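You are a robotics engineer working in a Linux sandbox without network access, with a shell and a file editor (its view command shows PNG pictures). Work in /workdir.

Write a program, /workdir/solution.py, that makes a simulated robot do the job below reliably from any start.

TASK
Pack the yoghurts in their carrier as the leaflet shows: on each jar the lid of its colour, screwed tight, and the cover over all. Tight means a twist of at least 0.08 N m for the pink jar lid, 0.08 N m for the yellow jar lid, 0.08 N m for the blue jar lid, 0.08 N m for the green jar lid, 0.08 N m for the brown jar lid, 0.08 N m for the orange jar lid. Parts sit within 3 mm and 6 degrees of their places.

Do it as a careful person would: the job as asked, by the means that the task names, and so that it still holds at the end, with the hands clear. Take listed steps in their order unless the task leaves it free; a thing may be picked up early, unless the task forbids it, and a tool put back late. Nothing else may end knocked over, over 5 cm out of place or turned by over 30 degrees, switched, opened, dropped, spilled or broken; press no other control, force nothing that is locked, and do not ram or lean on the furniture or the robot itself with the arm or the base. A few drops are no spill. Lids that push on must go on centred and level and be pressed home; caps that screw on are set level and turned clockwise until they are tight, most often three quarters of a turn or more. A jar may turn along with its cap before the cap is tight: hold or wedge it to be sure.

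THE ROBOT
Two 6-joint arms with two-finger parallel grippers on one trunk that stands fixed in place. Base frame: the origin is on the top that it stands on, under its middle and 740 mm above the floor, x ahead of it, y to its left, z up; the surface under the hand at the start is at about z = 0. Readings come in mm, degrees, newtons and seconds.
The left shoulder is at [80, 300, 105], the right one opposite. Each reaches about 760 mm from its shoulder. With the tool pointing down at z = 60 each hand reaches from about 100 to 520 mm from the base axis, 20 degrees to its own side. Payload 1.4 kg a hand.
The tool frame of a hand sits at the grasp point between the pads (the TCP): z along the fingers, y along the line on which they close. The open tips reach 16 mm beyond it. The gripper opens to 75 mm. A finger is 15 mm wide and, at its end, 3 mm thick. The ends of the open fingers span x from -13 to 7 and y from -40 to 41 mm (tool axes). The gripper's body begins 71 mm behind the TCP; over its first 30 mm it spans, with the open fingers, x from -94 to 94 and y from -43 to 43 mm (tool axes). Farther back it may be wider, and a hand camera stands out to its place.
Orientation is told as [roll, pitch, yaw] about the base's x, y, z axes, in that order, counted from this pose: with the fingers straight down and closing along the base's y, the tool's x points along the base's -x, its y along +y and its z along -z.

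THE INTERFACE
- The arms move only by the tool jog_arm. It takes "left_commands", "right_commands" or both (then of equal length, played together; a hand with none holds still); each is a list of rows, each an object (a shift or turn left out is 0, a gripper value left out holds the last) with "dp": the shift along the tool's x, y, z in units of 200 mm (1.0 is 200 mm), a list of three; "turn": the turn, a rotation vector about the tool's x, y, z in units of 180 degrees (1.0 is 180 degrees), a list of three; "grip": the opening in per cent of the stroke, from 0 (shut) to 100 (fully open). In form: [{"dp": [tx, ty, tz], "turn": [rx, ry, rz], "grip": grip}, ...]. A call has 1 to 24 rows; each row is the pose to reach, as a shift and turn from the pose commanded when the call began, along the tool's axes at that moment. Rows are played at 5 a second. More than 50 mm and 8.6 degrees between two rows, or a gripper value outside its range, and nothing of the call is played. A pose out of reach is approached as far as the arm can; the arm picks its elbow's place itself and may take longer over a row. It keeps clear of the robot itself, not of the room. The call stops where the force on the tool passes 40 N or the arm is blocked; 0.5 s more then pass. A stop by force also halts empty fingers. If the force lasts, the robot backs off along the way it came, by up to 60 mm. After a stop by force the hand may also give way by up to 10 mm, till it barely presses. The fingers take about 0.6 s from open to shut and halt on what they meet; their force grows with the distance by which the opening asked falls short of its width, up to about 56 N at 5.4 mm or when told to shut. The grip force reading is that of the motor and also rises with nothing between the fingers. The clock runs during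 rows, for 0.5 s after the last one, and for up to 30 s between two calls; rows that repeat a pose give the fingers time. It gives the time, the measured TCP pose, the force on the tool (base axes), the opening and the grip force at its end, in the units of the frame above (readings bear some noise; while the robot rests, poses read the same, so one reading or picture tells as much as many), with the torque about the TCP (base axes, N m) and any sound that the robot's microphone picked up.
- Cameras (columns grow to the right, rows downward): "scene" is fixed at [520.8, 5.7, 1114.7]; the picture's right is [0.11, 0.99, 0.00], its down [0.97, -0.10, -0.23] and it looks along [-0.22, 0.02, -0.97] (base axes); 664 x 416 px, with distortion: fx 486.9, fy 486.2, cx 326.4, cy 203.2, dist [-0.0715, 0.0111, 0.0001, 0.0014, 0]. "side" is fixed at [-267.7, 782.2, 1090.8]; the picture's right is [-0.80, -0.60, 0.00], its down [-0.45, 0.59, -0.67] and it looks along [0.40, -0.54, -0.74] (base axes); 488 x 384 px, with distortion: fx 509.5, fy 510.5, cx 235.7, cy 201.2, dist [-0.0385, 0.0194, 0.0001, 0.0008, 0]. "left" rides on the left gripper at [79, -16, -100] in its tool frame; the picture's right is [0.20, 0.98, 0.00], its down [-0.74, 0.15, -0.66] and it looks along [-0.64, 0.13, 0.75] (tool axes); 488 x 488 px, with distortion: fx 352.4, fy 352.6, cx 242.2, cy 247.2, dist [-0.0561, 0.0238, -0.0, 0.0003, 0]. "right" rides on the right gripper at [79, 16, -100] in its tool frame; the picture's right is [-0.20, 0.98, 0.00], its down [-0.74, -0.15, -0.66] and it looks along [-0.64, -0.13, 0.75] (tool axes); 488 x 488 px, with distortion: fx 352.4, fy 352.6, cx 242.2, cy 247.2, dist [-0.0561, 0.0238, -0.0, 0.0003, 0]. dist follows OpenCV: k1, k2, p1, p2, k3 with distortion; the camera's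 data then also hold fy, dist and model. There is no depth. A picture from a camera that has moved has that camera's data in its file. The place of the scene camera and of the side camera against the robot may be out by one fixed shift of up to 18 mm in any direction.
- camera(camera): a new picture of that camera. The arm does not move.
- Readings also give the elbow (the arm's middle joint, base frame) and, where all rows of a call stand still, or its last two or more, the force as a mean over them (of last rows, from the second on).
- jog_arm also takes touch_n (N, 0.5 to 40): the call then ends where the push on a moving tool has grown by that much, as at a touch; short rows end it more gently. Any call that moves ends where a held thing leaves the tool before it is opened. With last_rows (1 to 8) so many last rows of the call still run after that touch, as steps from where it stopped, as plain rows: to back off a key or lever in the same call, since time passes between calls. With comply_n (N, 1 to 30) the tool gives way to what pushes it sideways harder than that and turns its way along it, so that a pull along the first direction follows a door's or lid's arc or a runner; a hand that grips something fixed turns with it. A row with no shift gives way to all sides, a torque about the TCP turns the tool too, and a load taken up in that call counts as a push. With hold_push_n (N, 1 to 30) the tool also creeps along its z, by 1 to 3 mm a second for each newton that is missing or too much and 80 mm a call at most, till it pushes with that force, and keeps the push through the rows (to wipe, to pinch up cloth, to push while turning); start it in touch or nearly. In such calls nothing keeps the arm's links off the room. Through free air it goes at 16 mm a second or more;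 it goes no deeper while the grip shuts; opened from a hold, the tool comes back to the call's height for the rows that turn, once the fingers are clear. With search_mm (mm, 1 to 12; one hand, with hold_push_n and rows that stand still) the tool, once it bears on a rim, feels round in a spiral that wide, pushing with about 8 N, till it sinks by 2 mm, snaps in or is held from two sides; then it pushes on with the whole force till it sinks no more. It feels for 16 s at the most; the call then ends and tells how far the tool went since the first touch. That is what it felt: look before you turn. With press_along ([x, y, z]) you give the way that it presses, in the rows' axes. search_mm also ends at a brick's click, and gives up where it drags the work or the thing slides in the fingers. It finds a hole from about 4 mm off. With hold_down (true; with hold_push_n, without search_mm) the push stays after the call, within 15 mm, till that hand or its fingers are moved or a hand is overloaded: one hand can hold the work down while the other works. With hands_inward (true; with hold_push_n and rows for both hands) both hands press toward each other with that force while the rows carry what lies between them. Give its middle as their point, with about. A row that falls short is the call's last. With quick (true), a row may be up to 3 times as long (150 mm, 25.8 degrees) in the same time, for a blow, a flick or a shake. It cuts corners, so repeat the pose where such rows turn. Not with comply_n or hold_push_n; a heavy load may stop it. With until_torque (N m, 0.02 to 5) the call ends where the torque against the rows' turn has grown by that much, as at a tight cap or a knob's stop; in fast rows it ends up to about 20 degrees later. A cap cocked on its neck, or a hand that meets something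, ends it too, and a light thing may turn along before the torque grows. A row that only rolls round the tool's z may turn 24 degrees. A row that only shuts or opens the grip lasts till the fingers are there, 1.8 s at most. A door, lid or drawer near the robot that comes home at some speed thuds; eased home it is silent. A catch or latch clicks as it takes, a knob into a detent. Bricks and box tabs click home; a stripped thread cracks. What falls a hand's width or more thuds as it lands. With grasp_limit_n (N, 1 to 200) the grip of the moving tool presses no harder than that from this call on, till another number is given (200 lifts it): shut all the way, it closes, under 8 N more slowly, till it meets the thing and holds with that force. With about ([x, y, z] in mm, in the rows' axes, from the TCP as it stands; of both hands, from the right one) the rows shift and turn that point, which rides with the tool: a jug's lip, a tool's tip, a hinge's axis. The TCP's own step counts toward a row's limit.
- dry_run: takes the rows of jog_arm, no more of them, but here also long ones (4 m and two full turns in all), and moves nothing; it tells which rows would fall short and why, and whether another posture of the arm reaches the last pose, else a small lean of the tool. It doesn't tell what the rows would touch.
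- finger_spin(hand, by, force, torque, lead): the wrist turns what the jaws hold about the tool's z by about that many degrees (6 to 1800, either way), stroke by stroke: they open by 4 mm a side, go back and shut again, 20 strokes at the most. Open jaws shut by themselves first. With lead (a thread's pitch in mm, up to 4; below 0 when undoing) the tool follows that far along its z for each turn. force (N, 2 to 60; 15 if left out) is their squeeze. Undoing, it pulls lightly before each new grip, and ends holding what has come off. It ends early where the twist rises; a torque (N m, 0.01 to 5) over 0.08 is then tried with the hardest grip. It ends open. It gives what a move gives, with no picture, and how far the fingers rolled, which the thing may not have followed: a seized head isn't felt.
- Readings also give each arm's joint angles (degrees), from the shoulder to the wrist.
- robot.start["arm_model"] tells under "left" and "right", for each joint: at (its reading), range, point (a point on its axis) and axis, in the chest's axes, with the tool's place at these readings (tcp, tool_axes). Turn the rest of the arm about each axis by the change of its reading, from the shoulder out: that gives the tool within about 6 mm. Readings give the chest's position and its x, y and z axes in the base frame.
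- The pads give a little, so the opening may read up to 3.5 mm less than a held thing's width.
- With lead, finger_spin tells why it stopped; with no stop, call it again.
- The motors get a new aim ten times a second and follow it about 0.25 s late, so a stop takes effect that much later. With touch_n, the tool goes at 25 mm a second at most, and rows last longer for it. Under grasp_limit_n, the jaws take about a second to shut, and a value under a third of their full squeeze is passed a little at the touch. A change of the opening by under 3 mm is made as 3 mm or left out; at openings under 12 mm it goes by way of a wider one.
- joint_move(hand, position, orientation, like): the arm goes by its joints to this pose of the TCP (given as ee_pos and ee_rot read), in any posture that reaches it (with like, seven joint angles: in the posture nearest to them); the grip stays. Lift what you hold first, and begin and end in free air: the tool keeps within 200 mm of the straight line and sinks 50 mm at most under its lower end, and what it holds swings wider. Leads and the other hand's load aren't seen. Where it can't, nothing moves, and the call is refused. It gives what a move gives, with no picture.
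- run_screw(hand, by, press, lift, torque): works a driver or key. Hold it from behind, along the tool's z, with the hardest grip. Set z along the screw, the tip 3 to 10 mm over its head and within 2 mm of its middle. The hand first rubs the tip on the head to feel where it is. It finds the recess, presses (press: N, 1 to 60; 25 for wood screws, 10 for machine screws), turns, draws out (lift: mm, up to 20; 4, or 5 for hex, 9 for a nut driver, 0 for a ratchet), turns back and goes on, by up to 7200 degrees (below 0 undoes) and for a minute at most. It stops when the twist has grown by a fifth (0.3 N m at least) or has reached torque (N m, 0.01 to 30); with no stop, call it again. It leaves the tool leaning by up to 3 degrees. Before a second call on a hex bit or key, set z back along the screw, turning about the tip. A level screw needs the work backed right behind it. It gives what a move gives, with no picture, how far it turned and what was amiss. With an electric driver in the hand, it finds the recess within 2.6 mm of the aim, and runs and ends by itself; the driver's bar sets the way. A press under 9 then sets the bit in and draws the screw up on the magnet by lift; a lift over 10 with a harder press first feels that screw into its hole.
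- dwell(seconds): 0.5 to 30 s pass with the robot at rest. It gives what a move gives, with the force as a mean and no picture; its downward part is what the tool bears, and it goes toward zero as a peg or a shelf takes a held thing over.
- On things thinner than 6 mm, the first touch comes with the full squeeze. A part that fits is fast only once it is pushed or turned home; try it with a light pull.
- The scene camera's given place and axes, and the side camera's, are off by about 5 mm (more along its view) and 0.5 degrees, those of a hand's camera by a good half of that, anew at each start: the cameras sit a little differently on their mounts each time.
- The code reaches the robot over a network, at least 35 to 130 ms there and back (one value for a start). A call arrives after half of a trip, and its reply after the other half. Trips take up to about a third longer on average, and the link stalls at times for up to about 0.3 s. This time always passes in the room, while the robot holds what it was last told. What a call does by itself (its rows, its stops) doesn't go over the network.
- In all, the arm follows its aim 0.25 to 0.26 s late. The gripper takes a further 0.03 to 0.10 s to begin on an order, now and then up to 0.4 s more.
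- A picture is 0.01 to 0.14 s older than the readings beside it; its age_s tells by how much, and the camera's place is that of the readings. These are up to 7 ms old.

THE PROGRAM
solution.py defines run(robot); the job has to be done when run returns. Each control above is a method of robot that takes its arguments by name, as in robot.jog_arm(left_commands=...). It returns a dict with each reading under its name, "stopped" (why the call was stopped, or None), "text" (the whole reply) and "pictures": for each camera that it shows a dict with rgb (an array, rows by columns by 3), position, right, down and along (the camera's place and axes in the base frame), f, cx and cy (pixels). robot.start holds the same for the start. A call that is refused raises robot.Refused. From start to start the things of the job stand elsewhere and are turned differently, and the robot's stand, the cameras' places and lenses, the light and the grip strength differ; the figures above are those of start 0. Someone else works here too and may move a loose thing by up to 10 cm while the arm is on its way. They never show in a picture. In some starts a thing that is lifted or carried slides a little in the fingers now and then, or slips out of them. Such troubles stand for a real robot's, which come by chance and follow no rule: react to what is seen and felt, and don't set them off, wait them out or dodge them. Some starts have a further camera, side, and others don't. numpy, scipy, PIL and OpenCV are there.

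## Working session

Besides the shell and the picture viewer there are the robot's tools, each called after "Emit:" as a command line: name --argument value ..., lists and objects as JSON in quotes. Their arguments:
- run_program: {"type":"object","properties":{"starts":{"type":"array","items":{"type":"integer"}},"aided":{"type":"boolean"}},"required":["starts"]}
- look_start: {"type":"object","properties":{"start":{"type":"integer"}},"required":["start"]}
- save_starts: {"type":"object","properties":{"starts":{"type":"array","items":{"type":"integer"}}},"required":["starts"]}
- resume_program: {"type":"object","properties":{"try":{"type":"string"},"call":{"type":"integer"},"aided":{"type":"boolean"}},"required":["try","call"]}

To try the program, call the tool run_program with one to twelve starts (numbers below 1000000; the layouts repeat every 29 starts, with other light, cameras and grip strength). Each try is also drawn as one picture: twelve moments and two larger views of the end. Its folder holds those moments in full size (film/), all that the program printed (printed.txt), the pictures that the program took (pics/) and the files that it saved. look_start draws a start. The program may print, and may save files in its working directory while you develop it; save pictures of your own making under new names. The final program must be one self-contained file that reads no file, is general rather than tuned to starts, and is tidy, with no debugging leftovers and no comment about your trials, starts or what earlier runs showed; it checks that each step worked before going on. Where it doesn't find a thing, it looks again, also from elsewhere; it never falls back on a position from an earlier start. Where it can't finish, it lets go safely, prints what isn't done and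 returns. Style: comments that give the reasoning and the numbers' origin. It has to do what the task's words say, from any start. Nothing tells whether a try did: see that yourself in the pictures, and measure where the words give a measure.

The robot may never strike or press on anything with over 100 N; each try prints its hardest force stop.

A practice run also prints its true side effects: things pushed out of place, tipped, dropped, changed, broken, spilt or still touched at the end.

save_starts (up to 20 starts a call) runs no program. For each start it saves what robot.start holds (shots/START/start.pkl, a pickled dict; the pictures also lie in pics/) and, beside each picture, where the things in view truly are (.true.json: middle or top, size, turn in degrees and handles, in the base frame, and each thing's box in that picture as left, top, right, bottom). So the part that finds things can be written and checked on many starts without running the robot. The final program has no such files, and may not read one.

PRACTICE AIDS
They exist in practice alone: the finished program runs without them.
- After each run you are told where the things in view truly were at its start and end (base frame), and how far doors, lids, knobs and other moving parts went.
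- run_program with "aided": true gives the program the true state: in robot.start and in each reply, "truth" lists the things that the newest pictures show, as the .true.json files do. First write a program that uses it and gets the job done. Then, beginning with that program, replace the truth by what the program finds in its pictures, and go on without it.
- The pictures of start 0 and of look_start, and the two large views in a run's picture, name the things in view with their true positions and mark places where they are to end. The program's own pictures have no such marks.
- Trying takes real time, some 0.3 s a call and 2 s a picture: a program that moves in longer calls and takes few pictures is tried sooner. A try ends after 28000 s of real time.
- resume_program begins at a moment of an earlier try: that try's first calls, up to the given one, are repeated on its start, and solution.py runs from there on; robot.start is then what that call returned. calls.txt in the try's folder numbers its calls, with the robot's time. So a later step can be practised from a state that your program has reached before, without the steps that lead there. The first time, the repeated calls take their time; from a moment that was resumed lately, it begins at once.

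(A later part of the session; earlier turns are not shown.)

```bash
cd /workdir && cat src/00_head.py src/10_geometry.py src/20_room.py
```

```text
"""Packs six yoghurt jars into their carrier as the leaflet shows, screws each one's lid on and puts the cover over all.

The arms are soft and truly stand some millimetres and degrees off their readings, and the fixed cameras are too
coarse for pockets with a millimetre of play. So the program goes by the hand cameras alone:

1. It calibrates both arms on the carrier, and looks the table over for the jars, the lids and the cover.
2. For each thing it plans a grasp from which the thing can be packed, if need be by way of stops on the table.
3. It looks again just before it grasps, sees how the thing sits in the fingers, and lines it up with its seat from
   a picture that shows both.
4. It checks each step by the opening, the height reached, the torque or a picture. After a setback it backs off,
   looks for whatever is in doubt, and plans anew.
"""
import collections
import itertools
import re

import cv2
import numpy as np
from scipy.optimize import least_squares
from scipy.spatial.transform import Rotation


# ---------------------------------------------------------------- geometry
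# Lengths are mm and angles degrees throughout. A pose is a 4 x 4 matrix; most helpers also take stacks of them.

def rot(axis, degrees):
    angle = np.radians(np.asarray(degrees, float))
    i, j = (axis + 1) % 3, (axis + 2) % 3
    R = np.zeros(angle.shape + (3, 3))
    R[..., axis, axis] = 1
    R[..., i, i] = R[..., j, j] = np.cos(angle)
    R[..., j, i] = np.sin(angle)
    R[..., i, j] = -np.sin(angle)
    return R


def pose(R=np.eye(3), p=(0, 0, 0)):
    R, p = np.asarray(R, float), np.asarray(p, float)
    M = np.zeros(np.broadcast_shapes(R.shape[:-2], p.shape[:-1]) + (4, 4))
    M[..., :3, :3], M[..., :3, 3], M[..., 3, 3] = R, p, 1
    return M


def shift(x=0, y=0, z=0):
    return pose(p=np.stack(np.broadcast_arrays(x, y, z), -1))


def turn(axis, degrees):
    return pose(rot(axis, degrees))


def inv(M):
    R = np.swapaxes(M[..., :3, :3], -1, -2)
    return pose(R, -(R @ M[..., :3, 3:])[..., 0])


def carry(M, points):
    """The points (n x 3) as the pose, or each of a stack of poses, places them."""
    return points @ np.swapaxes(M[..., :3, :3], -1, -2) + M[..., None, :3, 3]


def twist(x):
    """The pose of a shift x[:3] and a rotation vector x[3:]."""
    return pose(Rotation.from_rotvec(np.array(x[3:6]), degrees=True).as_matrix(), x[:3])


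def untwist(M):
    return np.r_[M[:3, 3], Rotation.from_matrix(M[:3, :3]).as_rotvec(degrees=True)]


def norm(v):
    return np.linalg.norm(v, axis=-1)


def unit(v):
    return v / np.maximum(norm(v)[..., None], 1e-9)


def angle_between(a, b):
    return np.degrees(np.arccos(np.clip((unit(a) * unit(b)).sum(-1), -1, 1)))


def tilt(M):
    return np.degrees(np.arccos(np.clip(M[..., 2, 2], -1, 1)))


def heading(M):
    return np.degrees(np.arctan2(M[..., 1, 0] - M[..., 0, 1], M[..., 0, 0] + M[..., 1, 1]))


def wrap(degrees, period):
    return (degrees + period / 2) % period - period / 2


def combinations(*values):
    """One flat array for each list of values, together running through all their combinations."""
    return [a.ravel() for a in np.meshgrid(*values, indexing='ij')]


# ---------------------------------------------------------------- the arms' kinematics
# Link lengths and ranges are those of robot.start["arm_model"]. The six joints are: base yaw, shoulder, elbow,
# wrist pitch, wrist yaw and roll.

DOWN = np.diag([-1., 1., -1.])                  # the tool's axes at roll = pitch = yaw = 0
UPPER_ARM, FOREARM, FOREARM_BEND, WRIST = 264., 252.25, 13.76, 74.
WRIST_TO_TCP = np.array([44., 0., 166.3])
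JOINT_MIN = np.array([-148., -88., 2., -88., -88., -118.])
JOINT_MAX = np.array([148., 118., 175., 88., 88., 118.])


def skeleton(base, q):
    """The tool's pose, the shoulder, elbow and two wrist points, and the wrist's forward axis."""
    q = np.asarray(q, float)
    yaw = rot(2, q[..., 0])
    shoulder = base + 20 * yaw[..., 0]
    elbow = shoulder + UPPER_ARM * (yaw @ rot(1, q[..., 1]))[..., 2]
    wrist = elbow + FOREARM * (yaw @ rot(1, q[..., 1] + q[..., 2] - FOREARM_BEND))[..., 2]
    pitched = yaw @ rot(1, q[..., 1] + q[..., 2] + q[..., 3] - 180)
    hub = wrist - WRIST * pitched[..., 2]
    R = pitched @ rot(0, q[..., 4]) @ rot(2, q[..., 5]) @ DOWN
    return pose(R, hub + R @ WRIST_TO_TCP), shoulder, elbow, wrist, hub, pitched[..., 0]


def forward(base, q):
    return skeleton(base, q)[0]


def inverse(base, M):
    """The joint angles, elbow up, for a tool pose; NaN where it is too far. Ranges are not checked."""
    hub = M[..., :3, 3] - M[..., :3, :3] @ WRIST_TO_TCP - base
    yaw = np.degrees(np.arctan2(hub[..., 1], hub[..., 0]))
    N = rot(2, -yaw) @ M[..., :3, :3] @ DOWN
    pitch = np.arctan2(N[..., 0, 2], N[..., 2, 2])
    lean = np.degrees(-np.arcsin(np.clip(N[..., 1, 2], -1, 1)))
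    roll = np.degrees(np.arctan2(N[..., 1, 0], N[..., 1, 1]))
    out = np.hypot(hub[..., 0], hub[..., 1]) - 20 + WRIST * np.sin(pitch)
    up = hub[..., 2] + WRIST * np.cos(pitch)
    cosine = (out ** 2 + up ** 2 - UPPER_ARM ** 2 - FOREARM ** 2) / (2 * UPPER_ARM * FOREARM)
    bend = np.arccos(np.where(abs(cosine) <= 1, cosine, np.nan))
    shoulder = np.degrees(np.arctan2(out, up) - np.arctan2(FOREARM * np.sin(bend), UPPER_ARM + FOREARM * np.cos(bend)))
    elbow = np.degrees(bend) + FOREARM_BEND
    return np.stack([yaw, shoulder, elbow, np.degrees(pitch) + 180 - shoulder - elbow, lean, roll], -1)


# ---------------------------------------------------------------- shapes and clearances

class Prism:
    """A box whose upright edges are rounded: jars, lids, carrier, cover and arm links all have this form."""

    def __init__(self, at, half, radius=0.):
        self.at, self.half, self.radius = at, np.asarray(half, float), radius

    def distance(self, points):
        local = abs((points - self.at[:3, 3]) @ self.at[:3, :3]) - self.half
        x, y, z = local[..., 0] + self.radius, local[..., 1] + self.radius, local[..., 2]
        across = np.hypot(np.maximum(x, 0), np.maximum(y, 0)) + np.minimum(np.maximum(x, y), 0) - self.radius
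        return np.hypot(np.maximum(across, 0), np.maximum(z, 0)) + np.minimum(np.maximum(across, z), 0)

    def bounds(self):
        reach = abs(self.at[:3, :3]) @ (self.half - [self.radius, self.radius, 0])
        reach += self.radius * np.hypot(self.at[:3, 0], self.at[:3, 1])
        return self.at[:3, 3] - reach, self.at[:3, 3] + reach


def block(low, high):
    low, high = np.asarray(low, float), np.asarray(high, float)
    return Prism(pose(p=(low + high) / 2), (high - low) / 2)


def rod(a, b, radius):
    z = unit(b - a)
    x = unit(np.cross(z, np.eye(3)[np.argmin(abs(z))]))
    return Prism(pose(np.c_[x, np.cross(z, x), z], (a + b) / 2), (radius, radius, norm(b - a) / 2 + radius), radius)


AMPLE = 30.                                     # a gap wider than this is of no further interest


def gaps(balls, prisms):
    """The gap between each ball (x, y, z, radius) and the nearest prism."""
    flat = balls.reshape(-1, 4)
    x, y, z, radius = np.ascontiguousarray(flat.T)
    reach, gap = radius + AMPLE, np.full(len(flat), AMPLE)
    under = z - reach
    for prism in prisms:
        low, high = prism.bounds()
        near = np.flatnonzero(under < high[2])
        for values, axis in (y, 1), (x, 0), (z, 2):
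            v, r = values[near], reach[near]
            near = near[(v + r > low[axis]) & (v - r < high[axis])]
        gap[near] = np.minimum(gap[near], prism.distance(flat[near, :3]) - radius[near])
    return gap.reshape(balls.shape[:-1])


# A finger's cross sections in the tool frame, measured in hand-camera pictures: z, least x, thickness. The other
# edge runs straight at x = 7.
FINGER = np.array([[16, -4, 2.5], [14, -5, 3], [0, -18, 8], [-22, -36, 14.5], [-42, -55, 19.5], [-58, -88, 26]])
FINGER_EDGE = 7.
FULL_OPENING = 75.


def hand_balls(side, opening):
    """Balls that cover the hand, in the tool frame. The first ten are the finger tips."""
    balls = []
    for z, count in (14, 2), (6, 3), (-5, 3), (-19, 3), (-35, 4), (-53, 4):
        least, thickness = (np.interp(-z, -FINGER[:, 0], FINGER[:, k]) for k in (1, 2))
        r = max(thickness / 2, 2)
        balls += [(x, sign * (opening / 2 + r), z, r)
                  for x in np.linspace(least + r, FINGER_EDGE - r, count) for sign in (-1, 1)]
    balls += [(x, y, -83, 16) for x in (-81, -56, -31, -5) for y in (-30, 0, 30)]         # the fingers' rail
    balls += [(-44, 0, z, 34) for z in (-115, -150, -185)]                                # gripper and roll motors
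    balls += [(95, -18 * side, -113, 20), (60, -12 * side, -122, 14), (20, -6 * side, -122, 14)]    # camera, stalk
    return np.array(balls, float)


TIPS = slice(0, 10)


def place_balls(M, balls):
    centres = carry(M, balls[:, :3])
    return np.concatenate([centres, np.broadcast_to(balls[:, 3:], centres.shape[:-1] + (1,))], -1)


def link_balls(base, q):
    """Balls that cover the arm from the elbow's bracket to the wrist motors, with some millimetres to spare."""
    _, _, elbow, wrist, hub, ahead = skeleton(base, q)
    centres = [hub + 45 * ahead, hub + 80 * ahead] + [elbow + t * (wrist - elbow) for t in (0, .25, .5, .75, 1)]
    centres, radii = np.stack(centres, -2), np.c_[[36., 36, 84, 62, 54, 48, 48]]
    return np.concatenate([centres, np.broadcast_to(radii, centres.shape[:-1] + (1,))], -1)


# The things of the job, as measured in pictures. Each pose lies in the middle of the thing's bounding box, with z up
# when it stands upright.
JAR_HALF = np.array([25., 25., 37.5])
LID_RADIUS, LID_HALF = 24., 8.
CARRIER_HALF = np.array([118., 82., 18.])
COVER_HALF = np.array([116., 80., 44.])
BOARD_HALF = np.array([170., 400., 6.])
TABLE_WIDTH = 925.                              # from the wall to the table's open edge on the left
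COVER_BODY, COVER_BAR = Prism(shift(z=-11), (115.8, 79.8, 33)), Prism(shift(z=34), (29.6, 8.2, 10))
SHAPES = {'jar': [Prism(shift(z=-7.5), (25, 25, 30), 8), Prism(shift(z=29), (21, 21, 8.5), 21)],
          'lid': [Prism(pose(), (LID_RADIUS, LID_RADIUS, LID_HALF), LID_RADIUS)],
          'carrier': [Prism(pose(), CARRIER_HALF)], 'cover': [COVER_BODY, COVER_BAR]}
PERIODS = {'jar': 90, 'lid': 15, 'carrier': 180, 'cover': 180}      # turns after which each is alike; any, for a lid


def ball_grid(radius, *values):
    centres = np.array(combinations(*values), float).T
    return np.c_[centres, np.full(len(centres), radius)]


BALLS = {'jar': ball_grid(16, (-12, 12), (-12, 12), (-24, 0, 22)), 'lid': ball_grid(10, (-12, 0, 12), (-12, 0, 12), [0]),
         'cover': np.r_[ball_grid(12, np.linspace(-106, 106, 9), (-70, 70), [-34]),
                        ball_grid(12, (-106, 106), (-42, -14, 14, 42), [-34]),
                        ball_grid(12, (-106, 0, 106), (-70, 0, 70), [12])]}


class Thing:
    def __init__(self, kind, colour=None):
        self.kind, self.colour = kind, colour
        self.name = f'{colour} {kind}' if colour else kind
        self.at = None                          # its pose, while that is known and no hand holds it
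        self.seat = None                        # its pose in the carrier's frame, once it is packed
        self.turned, self.tight = 0., False     # for a lid on its jar
        self.doubted, self.doubts = False, 0
        self.evidence = 0.                      # how sure it is that a jar's mouth is at its +z end
        self.misses = 0                         # how often it has failed to go in since it was taken
        self.losses = 0                         # how often the whole table was searched for it in vain
        self.tried = []                         # the arms and tool poses with which taking it has failed

    @property
    def done(self):
        return self.tight if self.kind == 'lid' else self.seat is not None

    def doubt(self):
        """Marks it for a fresh look. If two of those found it where it was, it is just hard to see."""
        if self.doubts < 2:
            self.doubted, self.doubts = True, self.doubts + 1

    def prisms(self, at=None, less=0.):
        at = self.at if at is None else at
        return [Prism(at @ part.at, part.half - less, max(part.radius - less, 0)) for part in SHAPES[self.kind]]

    def alike(self, at, before):
        """Of the poses in which the thing looks as at the first, the one turned most like the second."""
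        angle = heading(inv(at) @ before)
        return at @ turn(2, angle if self.kind == 'lid' else angle - wrap(angle, PERIODS[self.kind]))

    def side_held(self, grip):
        """The normal of the side that is most like the closing line; grip is the thing's pose in the tool frame."""
        normal = unit(grip[1, :3] * (1, 1, 0))
        return normal if self.kind == 'lid' else np.sign(normal) * (np.arange(3) == np.argmax(abs(normal)))

    def askew(self, grip):
        return angle_between(self.side_held(grip), grip[1, :3])

    def squared(self, grip):
        """The nearest pose in the hand in which the pads lie flat on the thing's sides."""
        axis = unit(np.cross(self.side_held(grip), grip[1, :3]))
        return shift(y=-grip[1, 3]) @ grip @ twist(np.r_[0, 0, 0, self.askew(grip) * axis])


class Room:
    """What the arms must keep clear of."""

    def __init__(self):
        self.things, self.arms = [], []
        self.board = None
        self.wall = shift(y=-440)               # until they are seen, these are taken to be rather near
        self.leaflets = [shift(540, y) for y in (-230, 230)]

    def floors(self):
        if self.board is None:
            return [block((-500, -900, -300), (1200, 900, 2 * BOARD_HALF[2]))]
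        return [block((-500, -900, -300), (1200, 900, 0)), Prism(self.board, BOARD_HALF)]

    def floor_under(self, places):
        """The floor's height under each place, and how far it is from there to the board's rim."""
        inside = (BOARD_HALF[:2] - abs(carry(inv(self.board), places)[:, :2])).min(1)
        return 2 * BOARD_HALF[2] * (inside > 0), abs(inside)

    def fixtures(self):
        """The leaflets that lean back by 30 degrees, the wall on the right, the shelf over the leaflets with its two
        side panels, and on the left the space over the neighbouring table and chair, as measured in pictures."""
        leaflets = [Prism(foot @ turn(1, 30) @ shift(100, 0, 150), (100, 260, 250)) for foot in self.leaflets]
        front, right = min(foot[0, 3] for foot in self.leaflets), self.wall[1, 3]
        return leaflets + [Prism(self.wall @ shift(0, -300, 500), (900, 300, 900)),
                           block((front - 10, -900, 370), (1200, 900, 900)),
                           block((front + 10, -900, 0), (1200, right + 50, 400)),
                           block((front + 10, right + TABLE_WIDTH - 30, 0), (1200, 900, 400)),
                           block((-900, 600, 0), (60, 1500, 1500)), block((60, 740, 0), (1200, 1500, 1500))]

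    def on_table(self, places):
        """Which places lie over the table and far enough from the wall and the leaflets to be a thing's middle."""
        free = gaps(np.c_[places, places[:, 2] / 5], self.fixtures()) > 6
        return free & (places[:, 0] > -60) & (places[:, 1] < 520)

    def obstacles(self, arm, ignore=(), now=False):
        """The camera mast on the base's axis, the things, and the other arm as it is now or when it has made way.
        The robot refuses to bring its hands close to each other, so an idle hand gets a wide berth."""
        prisms = [Prism(shift(0, 0, 30), (50, 50, 30), 50), block((-300, -35, 0), (35, 35, 1500))]
        prisms += [p for thing in self.things if thing.at is not None and thing not in ignore for p in thing.prisms()]
        for other in self.arms:
            for q in [] if other is arm else [other.q] if now else other.idle_postures():
                prisms += other.prisms(q, 0 if other.has_cover else 20)
                prisms += other.load_prisms(q) if other.held not in ignore else []
        return prisms

    def hazard(self, places):
        """How bad each place is for losing a load: it could bounce off a loose thing, or roll off the open edge."""
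        risk = crowding(self.wall[1, 3] + TABLE_WIDTH - places[..., 1], 260)
        for thing in self.things:
            if thing.at is not None and thing.seat is None and thing.kind in ('jar', 'lid'):
                risk += crowding(norm(places[..., :2] - thing.at[:2, 3]), 120 if thing.kind == 'jar' else 70)
        return risk

    def clearance(self, arm, q, opening, load=None, ignore=(), grasping=False, now=False):
        """The narrowest gap round the arm and its load at each row of joint angles; negative if out of range.

        When grasping, the tips have to come close to the floor, and may even brush it."""
        q = np.asarray(q, float)
        flat = q.reshape(-1, 6)
        result = np.full(len(flat), -AMPLE)
        hand = hand_balls(arm.side, opening)
        balls = hand if load is None else np.r_[hand, load]
        obstacles, allowed = self.fixtures() + self.obstacles(arm, ignore, now), np.flatnonzero(arm.slack(flat) > 0)
        for part in np.array_split(allowed, 1 + len(allowed) // 4000) if len(allowed) else ():
            tool, shoulder, elbow = skeleton(arm.base, flat[part])[:3]
            placed = place_balls(tool, balls)
            floor = gaps(placed, self.floors())
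            if grasping:
                floor[:, TIPS] = 2.5 * (floor[:, TIPS] + 3.2)
            upper = unit(elbow - shoulder)[:, None]
            offset = placed[..., :3] - shoulder[:, None]
            along = np.clip((offset * upper).sum(-1, keepdims=True), 0, UPPER_ARM)
            own = norm(offset - along * upper) - placed[..., 3] - np.interp(along[..., 0], (0, 60), (52, 42))
            gap = np.minimum(np.minimum(floor, own), gaps(placed, obstacles + arm.pedestal())).min(1)
            result[part] = np.minimum(gap, gaps(link_balls(arm.base, flat[part]), obstacles + self.floors()).min(1))
        return result.reshape(q.shape[:-1])


def crowding(gap, wanted):
    """A cost that grows as a gap gets narrower than wanted."""
    return np.maximum(1 - gap / wanted, 0) ** 2


SAFE_HEIGHT = 104.                              # just over whatever may stand on the board unseen


def altitude(arm, q, load=None):
    """The height of the lowest part of the hand and its load."""
    balls = hand_balls(arm.side, FULL_OPENING)
    balls = balls if load is None else np.r_[balls, load]
    return (arm.forward(q)[..., 2, :] @ np.c_[balls[:, :3], np.ones(len(balls))].T - balls[:, 3]).min(-1)


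def raised(q, degrees):
    """Leaning the upper arm back lifts the hand and tips it outward."""
    return q + np.outer(degrees, [0, -1, 0, .5, 0, 0])


DETOURS = np.array([[10, 0, 0, 0, 0, 0], [0, 7, -9, 2, 0, 0], [0, -2, -2, 3, 0, 0], [0, 0, 0, 4, 0, 0]])    # aside, out, up


def route(room, arm, goal, opening):
    """Corners of a path in joint space from where the arm is to the goal, or None.

    The arm sags and swings by up to a centimetre, so the path keeps that far from everything, except near an end
    that is itself closer."""
    start, load = arm.clamp(arm.q), arm.load()
    ends = room.clearance(arm, np.array([start, goal]), opening, load, now=True)

    def costs(paths):
        lengths = norm(np.diff(paths, axis=1) * [8, 7, 6, 4, 3, 2])          # about the mm that each degree sweeps
        steps = np.linspace(0, 1, int(np.clip(lengths.max() / 22, 4, 36)))
        q = (paths[:, :-1, None] + steps[:, None] * np.diff(paths, axis=1)[:, :, None]).reshape(len(paths), -1, 6)
        gone = ((np.cumsum(lengths, 1) - lengths)[..., None] + steps * lengths[..., None]).reshape(len(paths), -1)
        total = lengths.sum(1)
        needed = np.minimum(12, np.minimum(ends[0] - 3 + .1 * gone, ends[1] - 3 + .1 * (total[:, None] - gone)))
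        gap = room.clearance(arm, q, opening, load, now=True)
        over = altitude(arm, q, load) - SAFE_HEIGHT - 10
        risk = 3 * crowding(gap, 25) + np.clip(-over / 8, 0, 5)
        if arm.held:                            # a load goes no higher than it has to, and over free ground
            risk += np.maximum(over, 0) / 40 + 6 * room.hazard((arm.forward(q) @ arm.grip)[..., :3, 3])
        cost = total + (risk * np.repeat(lengths, len(steps), 1)).sum(1) / len(steps)
        return np.where((gap >= needed).all(1), cost, np.inf)

    def cheapest(corners):
        paths = np.concatenate([np.tile(start, (len(corners), 1, 1)), arm.clamp(corners),
                                np.tile(goal, (len(corners), 1, 1))], 1)
        cost = costs(paths)
        return paths[np.argmin(cost)] if np.isfinite(cost.min()) else None

    first, second = combinations([0, 5, 10, 17, 26], [0, 5, 10, 17, 26])
    corners = np.stack([raised(start, first), raised(goal, second)], 1)
    random = np.random.default_rng(int(10 * arm.link.readings['time']))
    for spread in 0, 1, 1, 1, 2, 2, 2, 3, 3, 3:
        if spread:                              # round the mast, the base has to turn before or after the rest
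            mix = random.uniform(0, [1, .5, .5, .5, .5, .5], (60, 2, 6)) ** 2
            corners = np.stack([start, goal]) + mix * np.stack([goal - start, start - goal])
            corners += spread * random.normal([0, -8, -2, 4, 0, 0], [5, 6, 8, 8, 8, 12], (60, 2, 6))
        path = cheapest(corners)
        if path is not None:
            break
    for spread in (1, 1, .5, .5) if path is not None and arm.held and abs(goal - start).max() > 15 else ():
        changes = random.normal(0, spread, (50, 2, 4)) @ DETOURS
        better = cheapest(path[1:3] + np.r_[np.zeros((1, 2, 6)), changes])
        path = path if better is None else better
    return path
```

```bash
cd /workdir && cat src/30_arm.py; cat dev/rec.py; cat build.sh
```

```text
# ---------------------------------------------------------------- driving an arm

PARKED = np.array([0., -55., 118., 75., 0., 0.])                # folded back over the arm's own base


class Trouble(Exception):
    """A step did not go as planned."""


def rocking(degrees):
    """Offsets from the aim for all joints. Each lasts two rows, as the motors follow a quarter second late."""
    return np.outer(np.repeat(degrees, 2), [.7, 1, 1, 1, 1, 1])


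class Link:
    """The robot and its latest readings."""

    def __init__(self, robot):
        self.robot, self.readings = robot, dict(robot.start)

    def call(self, control, **arguments):
        try:
            reply = getattr(self.robot, control)(**arguments)
        except self.robot.Refused as refusal:
            raise Trouble(f'{control} was refused: {refusal}')
        self.readings.update(reply)
        return reply


class Arm:
    """One arm. Its true joint angles q are the read ones plus offsets, and its true base lies a little off the told
    one. Both are found by looking at the carrier."""

    def __init__(self, link, name):
        self.link, self.name, self.side = link, name, 1 if name == 'left' else -1
        self.base = self.told_base = np.array([60., 300. * self.side, 105.])
        self.offsets = np.zeros(6)
        self.mount = np.zeros(6)                # how the camera truly sits, against its told place in the tool frame
        self.white = np.zeros(3)                # the log of the colour in which that camera shows white
        self.aim = self.read_pose()             # the pose commanded last; rows count from it
        self.aim_known = False
        self.first_q = self.q
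        self.landmark = None                    # the carrier's pose as this arm's camera has been finding it
        self.held, self.grip = None, None       # the thing in the hand, and its pose in the tool frame

    def reading(self, key):
        return self.link.readings[f'{self.name}_{key}']

    def read_pose(self):
        return pose(Rotation.from_euler('xyz', self.reading('ee_rot'), degrees=True).as_matrix() @ DOWN,
                    self.reading('ee_pos'))

    @property
    def q(self):
        return inverse(self.told_base, self.read_pose()) + self.offsets

    @property
    def tool(self):
        return self.forward(self.q)

    @property
    def width(self):
        return self.reading('gripper_width')

    def forward(self, q):
        return forward(self.base, q)

    def solve(self, M):
        return inverse(self.base, M)

    def limits(self):
        """The ranges, less two degrees, as both the readings and the true angles have to keep to them."""
        low, high = JOINT_MIN + np.maximum(self.offsets, 0) + 2, JOINT_MAX + np.minimum(self.offsets, 0) - 2
        low[2] = FOREARM_BEND + 16              # a nearly straight elbow could tip over
        return low, high

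    def clamp(self, q):
        low, high = self.limits()
        return np.clip(q, low + .1, high - .1)

    def slack(self, q):
        """Degrees left to the nearest end of a range; negative where there is no solution."""
        low, high = self.limits()
        return np.nan_to_num(np.minimum(q - low, high - q).min(-1), nan=-1)

    def pedestal(self):
        x, y, _ = self.base
        return [Prism(shift(x, y, 82), (48, 48, 82), 48), block((x - 46, y - 110, 0), (x + 46, y + 110, 20))]

    def load(self):
        """Balls round what the hand holds, in the tool frame."""
        return place_balls(self.grip, BALLS[self.held.kind]) if self.held else None

    @property
    def parked(self):
        return abs(self.q - PARKED).max() < 6

    @property
    def holds_squarely(self):
        """The pads give, so that a held thing reads up to 3.5 mm narrower than it is."""
        half = COVER_BAR.half if self.has_cover else SHAPES[self.held.kind][0].half
        return -4.5 < self.width - 2 * half[np.argmax(abs(self.held.side_held(self.grip)))] < 2.5

    @property
    def has_cover(self):
        return self.held is not None and self.held.kind == 'cover'

    def idle_postures(self):
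        """Where the arm is while the other one works. With the cover it stays to be looked at, and then sinks."""
        if not self.has_cover:
            return [PARKED]
        return [q for q in self.solve(shift(z=[0, -40, -80]) @ self.tool) if np.isfinite(q).all()]

    def trunk(self, q):
        _, shoulder, elbow, wrist, _, _ = skeleton(self.base, q)
        return self.pedestal() + [rod(shoulder, elbow, 45), rod(elbow, wrist, 45)]

    def prisms(self, q, berth=0):
        tool, _, _, _, hub, ahead = skeleton(self.base, q)
        hand = [rod(hub, hub + 75 * ahead, 38), Prism(tool @ shift(5, 0, -145), (105, 60, 85), 30),
                Prism(tool @ shift(-22, 0, -22), (34, self.width / 2 + 20, 40), 10)]
        return self.trunk(q) + [Prism(part.at, part.half + berth, part.radius + berth) for part in hand]

    def load_prisms(self, q):
        return self.held.prisms(self.forward(q) @ self.grip) if self.held else []

    def commands(self, q, opening):
        steps = [untwist(step) for step in inv(self.aim) @ forward(self.told_base, q - self.offsets)]
        grip = {} if opening is None else {'grip': 100 * opening / FULL_OPENING}
        return {f'{self.name}_commands': [{'dp': (step[:3] / 200).tolist(), 'turn': (step[3:] / 180).tolist(), **grip}
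                                          for step in steps]}

    def would_go(self, poses, opening):
        """The robot keeps a margin round itself that only it knows exactly. The rows that lead up to the poses,
        by way of a straighter elbow, don't count."""
        q = self.solve(poses)
        lead = np.linspace(self.q_aim, self.clamp(q[0] - [0, 0, 20, 0, 0, 0]), 10)
        text = self.link.call('dry_run', **self.commands(np.r_[lead, q], opening))['text']
        short = re.search(r'fall short: row [\d, ]*?(\d+) \(', text)
        return not short or int(short[1]) <= len(lead)

    def play(self, q, opening=None, **options):
        """Plays rows given as true joint angles, and tells why they were stopped, if they were."""
        for part in np.array_split(q, -(-len(q) // 24)):
            reply = self.link.call('jog_arm', **self.commands(part, opening), **options)
            self.aim = forward(self.told_base, part[-1] - self.offsets)
            stopped = reply['stopped'] or ('a row fell short' if 'out of reach' in reply['text'] else None)
            if stopped:
                self.aim, self.aim_known = self.read_pose(), False
                return stopped
        return None

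    @property
    def q_aim(self):
        return inverse(self.told_base, self.aim) + self.offsets

    def rows_along(self, corners, step):
        """Rows along a path in joint space, within a row's limits, starting and ending gently."""
        fine = np.concatenate([np.linspace(a, b, 40) for a, b in zip(corners[:-1], corners[1:])])
        tools = self.forward(fine)
        moves = inv(tools[:-1]) @ tools[1:]
        turns = np.degrees(np.arccos(np.clip((np.trace(moves, axis1=1, axis2=2) - 2) / 2, -1, 1)))
        gone = np.r_[0, np.cumsum(np.maximum(norm(moves[:, :3, 3]) / step, turns / 7.5) + 1e-9)]
        count = int(np.ceil(gone[-1]))
        shares = np.cumsum([.5] + [1] * (count - 1) + [.5])
        return np.stack([np.interp(shares / shares[-1] * gone[-1], gone, joint) for joint in fine.T], 1)

    def follow_rows(self, q, opening=None):
        stopped = self.play(q, opening)
        if stopped:
            raise Trouble(f'the {self.name} arm was stopped: {stopped}')

    def follow(self, corners, step=40., opening=None):
        self.follow_rows(self.rows_along([self.q_aim, *corners], step), opening)

    def straight(self, M, step=15.):
        """Moves the aim along a straight line to a pose."""
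        start = self.forward(self.q_aim)
        way = untwist(inv(start) @ M)
        q = self.solve(np.array([start @ twist(way * t) for t in np.linspace(0, 1, 7)[1:]]))
        if np.isnan(q).any():
            raise Trouble(f'a straight move is out of the {self.name} arm\'s reach')
        self.follow(self.clamp(q), step)

    def nudge(self, x=0, y=0, z=0, step=15.):
        self.straight(shift(x, y, z) @ self.forward(self.q_aim), step)

    def aim_for(self, M):
        """The joint angles to aim at for the tool to get to a pose, given how far the soft arm is off its aim."""
        q = self.solve(M)
        if np.isnan(q).any():
            raise Trouble(f'a pose is out of the {self.name} arm\'s reach')
        return self.clamp(q + self.q_aim - self.q)

    def miss(self, M):
        return norm(self.tool[:3, 3] - M[:3, 3])

    def steer(self, M, tolerance=2.):
        """Takes the tool straight to a pose. Friction leaves it up to 6 mm off its aim, so twice that off the pose
        where a joint turns round. If it stays that far off, it has met something."""
        for most in 14, 9, 9:
            self.straight(self.forward(self.aim_for(M)))
            if self.miss(M) > most:
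                raise Trouble(f'the {self.name} hand met something on its way')
            if self.miss(M) < tolerance:
                return

    def settle(self, M):
        """Takes the tool to a pose close by within a millimetre. The joints stick within half a degree of their
        aim, so they are rocked by a little more than that, and then ever less."""
        if self.miss(M) > 9 or norm(untwist(inv(self.tool) @ M)[3:]) > 4:
            self.steer(M, 9)
        for _ in range(3):
            self.follow_rows(self.aim_for(M) + rocking([.85, -.72, .6, -.5, .4, -.3, 0]))
            if self.miss(M) < 1:
                return

    def glide(self, poses):
        """Takes the settled tool slowly through poses close by. Rocked by as much as they stick, the joints don't lag."""
        corners = np.array([self.q_aim] + [self.aim_for(M) for M in poses])
        rows = np.stack([np.interp(np.arange(1, 25), np.linspace(0, 22, len(corners)), joint) for joint in corners.T], 1)
        self.follow_rows(rows + rocking([*np.resize([.55, -.55], 11), 0]))

    def set_opening(self, opening, **options):
        stopped = self.link.call('jog_arm', **{f'{self.name}_commands': [{'grip': 100 * opening / FULL_OPENING}] * 2},
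                                 **options)['stopped']
        if stopped:
            self.aim, self.aim_known = self.read_pose(), False

    def find_aim(self):
        """Rows count from the commanded pose, which no reading tells after a stop. In free air a move by the
        joints, which takes an absolute pose, makes it known again."""
        if not self.aim_known:
            here = self.read_pose()
            angles = Rotation.from_matrix(here[:3, :3] @ DOWN).as_euler('xyz', degrees=True)
            try:
                self.link.call('joint_move', hand=self.name, position=here[:3, 3].tolist(), orientation=angles.tolist())
            except Trouble:
                return
            self.aim, self.aim_known = here, True


# ---- practice hooks
import builtins, pickle, time, traceback, os, functools, resource
np.set_printoptions(precision=1, suppress=True, linewidth=220)
_REC, _T0, _P = [], time.time(), [None]
def print(*a):
    if len(a) == 1 and isinstance(a[0], Exception) and not isinstance(a[0], Trouble): a = ('!!!', traceback.format_exc())
    open('log.txt', 'a').write(f'[{len(_REC)}] ' + ' '.join(f'{x:.2f}' if isinstance(x, float) else str(x) for x in a) + '\n')
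def _put(e):
    _REC.append(0)
    with open('rec.pkl', 'ab') as f: pickle.dump(e, f)
    if len(_REC) > _MAXCALLS or time.time() - _T0 > _MAXREAL: raise SystemExit('practice limit')
_MAXCALLS, _MAXREAL = 1300, 3300
def _state():
    p = _P[0]
    return dict(arms={a.name: dict(offsets=a.offsets, mount=a.mount, base=a.base, white=a.white, aim=a.aim, aim_known=a.aim_known, first_q=a.first_q, landmark=a.landmark, grip=a.grip, held=a.held and a.held.name) for a in p.arms},
                things={t.name: (t.at, t.seat, t.doubted, t.doubts) for t in p.room.things}, room=(p.room.board, p.room.wall, p.room.leaflets))
_call = Link.call
def _rec_call(self, control, **kw):
    t0 = time.time(); st = _state()
    if time.process_time() > 900: raise SystemExit('practice cpu limit')
    try: reply = _call(self, control, **kw)
    except Trouble as e:
        _put(dict(control=control, kw=kw, refused=str(e), state=st)); raise
    d = {k: v for k, v in reply.items() if k not in ('pictures', 'arm_model')}
    pics = {c: dict(p, rgb=cv2.imencode('.png', p['rgb'])[1]) for c, p in (reply.get('pictures') or {}).items()}
    _put(dict(control=control, kw=kw, reply=d, pics=pics, real=time.time() - t0, tag=getattr(self, 'tag', ''), state=st))
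    for t in reply.get('truth') or []: self.truth[t['name']] = t
    for l in reply.get('text', '').split('\n'):
        if any(w in l for w in ('leant', 'out of reach', 'sound', 'heard', 'thud', 'crack')): print('!!', l[:200])
    if reply.get('stopped') and 'until_torque' not in kw: print('!! stopped', reply['stopped'])
    return reply
Link.call = _rec_call
_init = Observer.__init__
def _rec_init(self, robot):
    _init(self, robot); _P[0] = self; self.link.tag = ''; self.link.truth = {t['name']: t for t in robot.start.get('truth') or []}
    _put(dict(control='start', kw={}, reply={k: v for k, v in robot.start.items() if k not in ('pictures', 'arm_model')},
                     pics={c: dict(p, rgb=cv2.imencode('.png', p['rgb'])[1]) for c, p in (robot.start.get('pictures') or {}).items()}))
Observer.__init__ = _rec_init
def _dump(): pass
def _tn(t): return {'jar': f'{t.colour} yoghurt jar', 'lid': f'{t.colour} jar lid', 'cover': 'carrier cover', 'carrier': 'yoghurt carrier'}[t.kind]
def _err(t, at=None):
    at = t.at if at is None else at
    T = _P[0].link.truth.get(_tn(t))
    if at is None: return f'{t.name}: unknown'
    s = f'{t.name} {at[:3, 3].round()} tilt {tilt(at):.0f}'
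    return s + (f" err {(at[:3, 3] - T['centre']).round()} truetilt {T['tilt']}" if T else '')
def _rel(t):
    T, C = (_P[0].link.truth.get(_tn(x)) for x in (t, _P[0].carrier))
    if not T or not C: return ''
    y = C['yaw'] + 180 * round((heading(_P[0].carrier.at) - C['yaw']) / 180)
    return f"true off seat {(np.array(T['centre']) - C['centre']) @ rot(2, y) - seat_of(t)[:3, 3]} yaw {wrap(T['yaw'] - C['yaw'], 90):.0f} tilt {T['tilt']}"
def _trace(cls, name, before=None, after=None):
    f = getattr(cls, name, None)
    if f is None: return
    @functools.wraps(f)
    def g(self, *a, **k):
        link = _P[0].link; old = getattr(link, 'tag', ''); link.tag = old + '/' + name
        if before: print(name, before(self, *a, **k))
        try: r = f(self, *a, **k)
        finally: link.tag = old
        if after:
            s = after(self, r, *a, **k)
            if s: print(name, '->', s)
        return r
    setattr(cls, name, g)
def _pitch(t, grasp): return f'pitch {np.degrees(np.arctan2(grasp[2, 0], -grasp[2, 2])):.0f} h {grasp[2, 3]:.0f}'
_trace(Packer, 'survey', after=lambda s, r: '\n   ' + '\n   '.join(_err(t) + (' doubted' if t.doubted else '') for t in s.room.things))
_trace(Packer, 'pack', lambda s, t: f'==== {t.name} real {time.time() - _T0:.0f} cpu {time.process_time():.0f} mem {resource.getrusage(0).ru_maxrss // 1000}', lambda s, r, t: f'{t.done} {_rel(t)}')
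_trace(Packer, 'find', lambda s, things, *a, **k: [t.name for t in things][:3])
_trace(Packer, 'locate', after=lambda s, r, t, *a, **k: f'{len(r)} views ' + _err(t))
_trace(Packer, 'take', lambda s, arm, t, g, v: f'{arm.name} {_pitch(t, g)} askew {t.askew(inv(g)):.0f}', lambda s, r, arm, t, g, v: f'w {arm.width} {_pitch(t, inv(arm.grip))} grip {arm.grip[:3, 3]} ' + _err(t, arm.tool @ arm.grip))
_trace(Packer, 'set_down', lambda s, arm, at: f'{at[:3, 3]} tilt {tilt(at):.0f}')
_trace(Packer, 'look_at_work', after=lambda s, r, arm: f'off seat {(inv(s.seat(arm.held)) @ arm.tool @ arm.grip)[:3, 3]} tilt {tilt(inv(s.seat(arm.held)) @ arm.tool @ arm.grip):.1f} yaw {wrap(heading(inv(s.seat(arm.held)) @ arm.tool @ arm.grip), 90):.1f} grip {arm.grip[:3, 3]} {_pitch(0, inv(arm.grip))} | {_rel(arm.held)}')
_trace(Packer, 'track_held', after=lambda s, r, v: '' if r else 'not seen')
_trace(Packer, 'make_room', lambda s, t, k: t.name)
for _n in ('line_up', 'approach', 'seat_jar', 'seat_lid', 'seat_cover', 'tighten', 'swing_back', 'regrip_lid', 'calibrate_on_carrier', 'review', 'back_off', 'fetch', 'watch_cover'): _trace(Packer, _n)
_hd = lambda s, arm: (lambda o: f'at {o[:3, 3]} tilt {tilt(o):.1f} yaw {wrap(heading(o), 90):.1f} F {arm.reading("ft_force")}')(inv(s.seat(arm.held)) @ arm.tool @ arm.grip)
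_trace(Packer, 'sink', after=lambda s, r, arm, *a: _hd(s, arm))
_trace(Packer, 'feel_round', after=lambda s, r, arm, *a: _hd(s, arm))
_play = Arm.play
def _rec_play(self, q, opening=None, **o):
    b = self.tool; r = _play(self, q, opening, **o)
    if self.link.tag.endswith('tighten') and self.held: print('   stroke', len(q), 'turned', -heading(self.tool @ inv(b)), 'before', self.held.turned, (r or '')[:18], 'h', _P[0].height(self), self.reading('wrist_torque'), 'w', self.width)
    return r
Arm.play = _rec_play
_run = run
def run(robot):
    try: _run(robot)
    except BaseException: print(traceback.format_exc())
    print(f'END real {time.time() - _T0:.0f} cpu {time.process_time():.0f}'); _dump()
#!/bin/bash
# usage: build.sh            -> the plain program;  build.sh dev/a.py dev/b.py -> with practice hooks appended
cd /workdir; cat src/*.py "$@" > solution.py; python3 -m py_compile solution.py && wc -l solution.py
```

```bash
cd /workdir && for s in 16 29 30 35 36 37 38 39 41; do echo "=== $s"; grep -v "locate ->\|take \|look_at_work\|sink\|stroke\|pack \|set_down\|^   " runs/021_start$s/log.txt | cut -c1-170 | head -40; done
```

```text
=== 16
[67] find ['cover', 'pink jar', 'yellow jar']
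[67] survey -> 
[72] find ['pink jar']
[188] feel_round -> at [-0.  -0.6 17.2] tilt 0.0 yaw -0.0 F [-0.5, 0.1, -2.0]
[202] the brown jar is not where it was
[208] find ['brown jar']
[213] find ['brown jar']
[226] the brown jar was not found
[284] the brown jar is not seen in its pocket
[289] find ['brown jar']
[418] the yellow lid is not where it was
[684] All is packed.
[684] END real 1867 cpu 138
=== 29
[66] find ['cover', 'pink jar', 'yellow jar']
[66] survey -> 
[89] track_held -> not seen
[91] !! the left forearm leant on something, up to 26 N
[92] !! the left forearm leant on something, up to 27 N
[93] !! the left forearm leant on something, up to 4 N
[120] feel_round -> at [-2.3 -0.4 16.3] tilt 0.6 yaw 0.1 F [1.1, -0.3, -2.3]
[195] !! stopped stopped in row 4 (right hand): the held thing left the tool; the commanded pose is now the measured one
[195] the right arm was stopped: stopped in row 4 (right hand): the held thing left the tool; the commanded pose is now the measured one
[214] !! stopped stopped in row 4 (right hand): the held thing left the tool; the commanded pose is now the measured one
[214] the right arm was stopped: stopped in row 4 (right hand): the held thing left the tool; the commanded pose is now the measured one
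[416] track_held -> not seen
[423] track_held -> not seen
[431] there is no room to turn the blue lid
[497] the green lid is not held squarely
[526] track_held -> not seen
[626] All is packed.
[626] END real 1737 cpu 118
=== 30
[70] find ['cover', 'pink jar', 'yellow jar']
[70] survey -> 
[317] the yellow lid is not where it was
[472] the brown lid is not where it was
[485] the brown lid is not where it was
[611] All is packed.
[611] END real 1676 cpu 125
=== 35
[70] find ['cover', 'pink jar', 'yellow jar']
[70] survey -> 
[89] !! stopped stopped in row 5 (left hand): the held thing left the tool; the commanded pose is now the measured one
[89] the left arm was stopped: stopped in row 5 (left hand): the held thing left the tool; the commanded pose is now the measured one
[265] the pink lid is not where it was
[596] All is packed.
[596] END real 1632 cpu 112
=== 36
[74] find ['cover', 'pink jar', 'yellow jar']
[74] survey -> 
[98] the pink jar is not where it was
[131] the pink jar is not where it was
[181] track_held -> not seen
[245] make_room yellow jar
[281] feel_round -> at [-0.4  0.2 19. ] tilt 0.2 yaw -0.1 F [-0.8, -0.6, -2.6]
[376] find ['brown jar']
[381] make_room brown jar
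[388] make_room brown jar
[395] make_room brown jar
[402] make_room brown jar
[422] track_held -> not seen
[424] track_held -> not seen
[434] find ['brown jar']
[446] find ['brown jar']
[506] the brown jar was not found
[510] find ['brown jar']
[521] find ['brown jar']
[536] the brown jar was not found
[570] find ['brown jar']
[595] track_held -> not seen
[608] find ['brown jar']
[622] the brown jar is not where it was
[628] find ['brown jar']
[663] track_held -> not seen
[682] find ['brown jar']
[710] track_held -> not seen
[1078] feel_round -> at [ 1.9  0.5 -0.6] tilt 0.6 yaw 0.2 F [-1.1, 0.0, -1.7]
[1085] All is packed.
[1085] END real 2450 cpu 216
=== 37
[69] find ['cover', 'pink jar', 'yellow jar']
[73] survey -> 
[81] the pink jar is not where it was
[283] feel_round -> at [-1.1 -1.  19.8] tilt 0.2 yaw 0.3 F [-1.4, -0.6, -3.6]
[349] track_held -> not seen
[351] track_held -> not seen
[457] the green lid is not where it was
[543] the right hand met something on its way
[685] All is packed.
[685] END real 1868 cpu 141
=== 38
[69] find ['cover', 'pink jar', 'yellow jar']
[124] survey -> 
[198] the yellow jar is not where it was
[213] the yellow jar is not where it was
[575] the green lid is not where it was
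[632] the brown lid is not where it was
[767] feel_round -> at [0.5 0.8 0.5] tilt 0.5 yaw -0.5 F [3.2, -1.5, 1.2]
[774] All is packed.
[774] END real 2126 cpu 168
=== 39
[73] find ['cover', 'pink jar', 'yellow jar']
[73] survey -> 
[83] the pink jar is not where it was
[95] the pink jar is not where it was
[115] track_held -> not seen
[117] track_held -> not seen
[131] the pink jar is not where it was
[171] find ['yellow jar']
[306] !! stopped stopped in row 16 (right hand): the held thing left the tool; the commanded pose is now the measured one
[306] the right arm was stopped: stopped in row 16 (right hand): the held thing left the tool; the commanded pose is now the measured one
[314] find ['green jar']
[400] the brown jar is not seen in its pocket
[404] find ['brown jar']
[559] track_held -> not seen
[562] track_held -> not seen
[677] the brown lid is not where it was
[688] the brown lid is not where it was
[705] a straight move is out of the right arm's reach
[718] !! stopped stopped in row 1 (right hand): the held thing left the tool; the commanded pose is now the measured one
[719] the fingers did not shut on the brown lid as they should
[810] feel_round -> at [0.2 1.7 5. ] tilt 1.4 yaw 0.3 F [-0.4, 0.9, -0.3]
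[817] All is packed.
[817] END real 2170 cpu 173
=== 41
[71] find ['cover', 'pink jar', 'yellow jar']
[71] survey -> 
[75] find ['pink jar']
[200] the brown jar is not where it was
[213] the brown jar is not where it was
[232] track_held -> not seen
[234] track_held -> not seen
[309] the right hand met something on its way
[312] track_held -> not seen
[607] !! stopped stopped in row 5 (left hand): the held thing left the tool; the commanded pose is now the measured one
[607] the left arm was stopped: stopped in row 5 (left hand): the held thing left the tool; the commanded pose is now the measured one
[610] the cover is not in the hand
[616] find ['cover']
[646] All is packed.
[646] END real 1788 cpu 126
```

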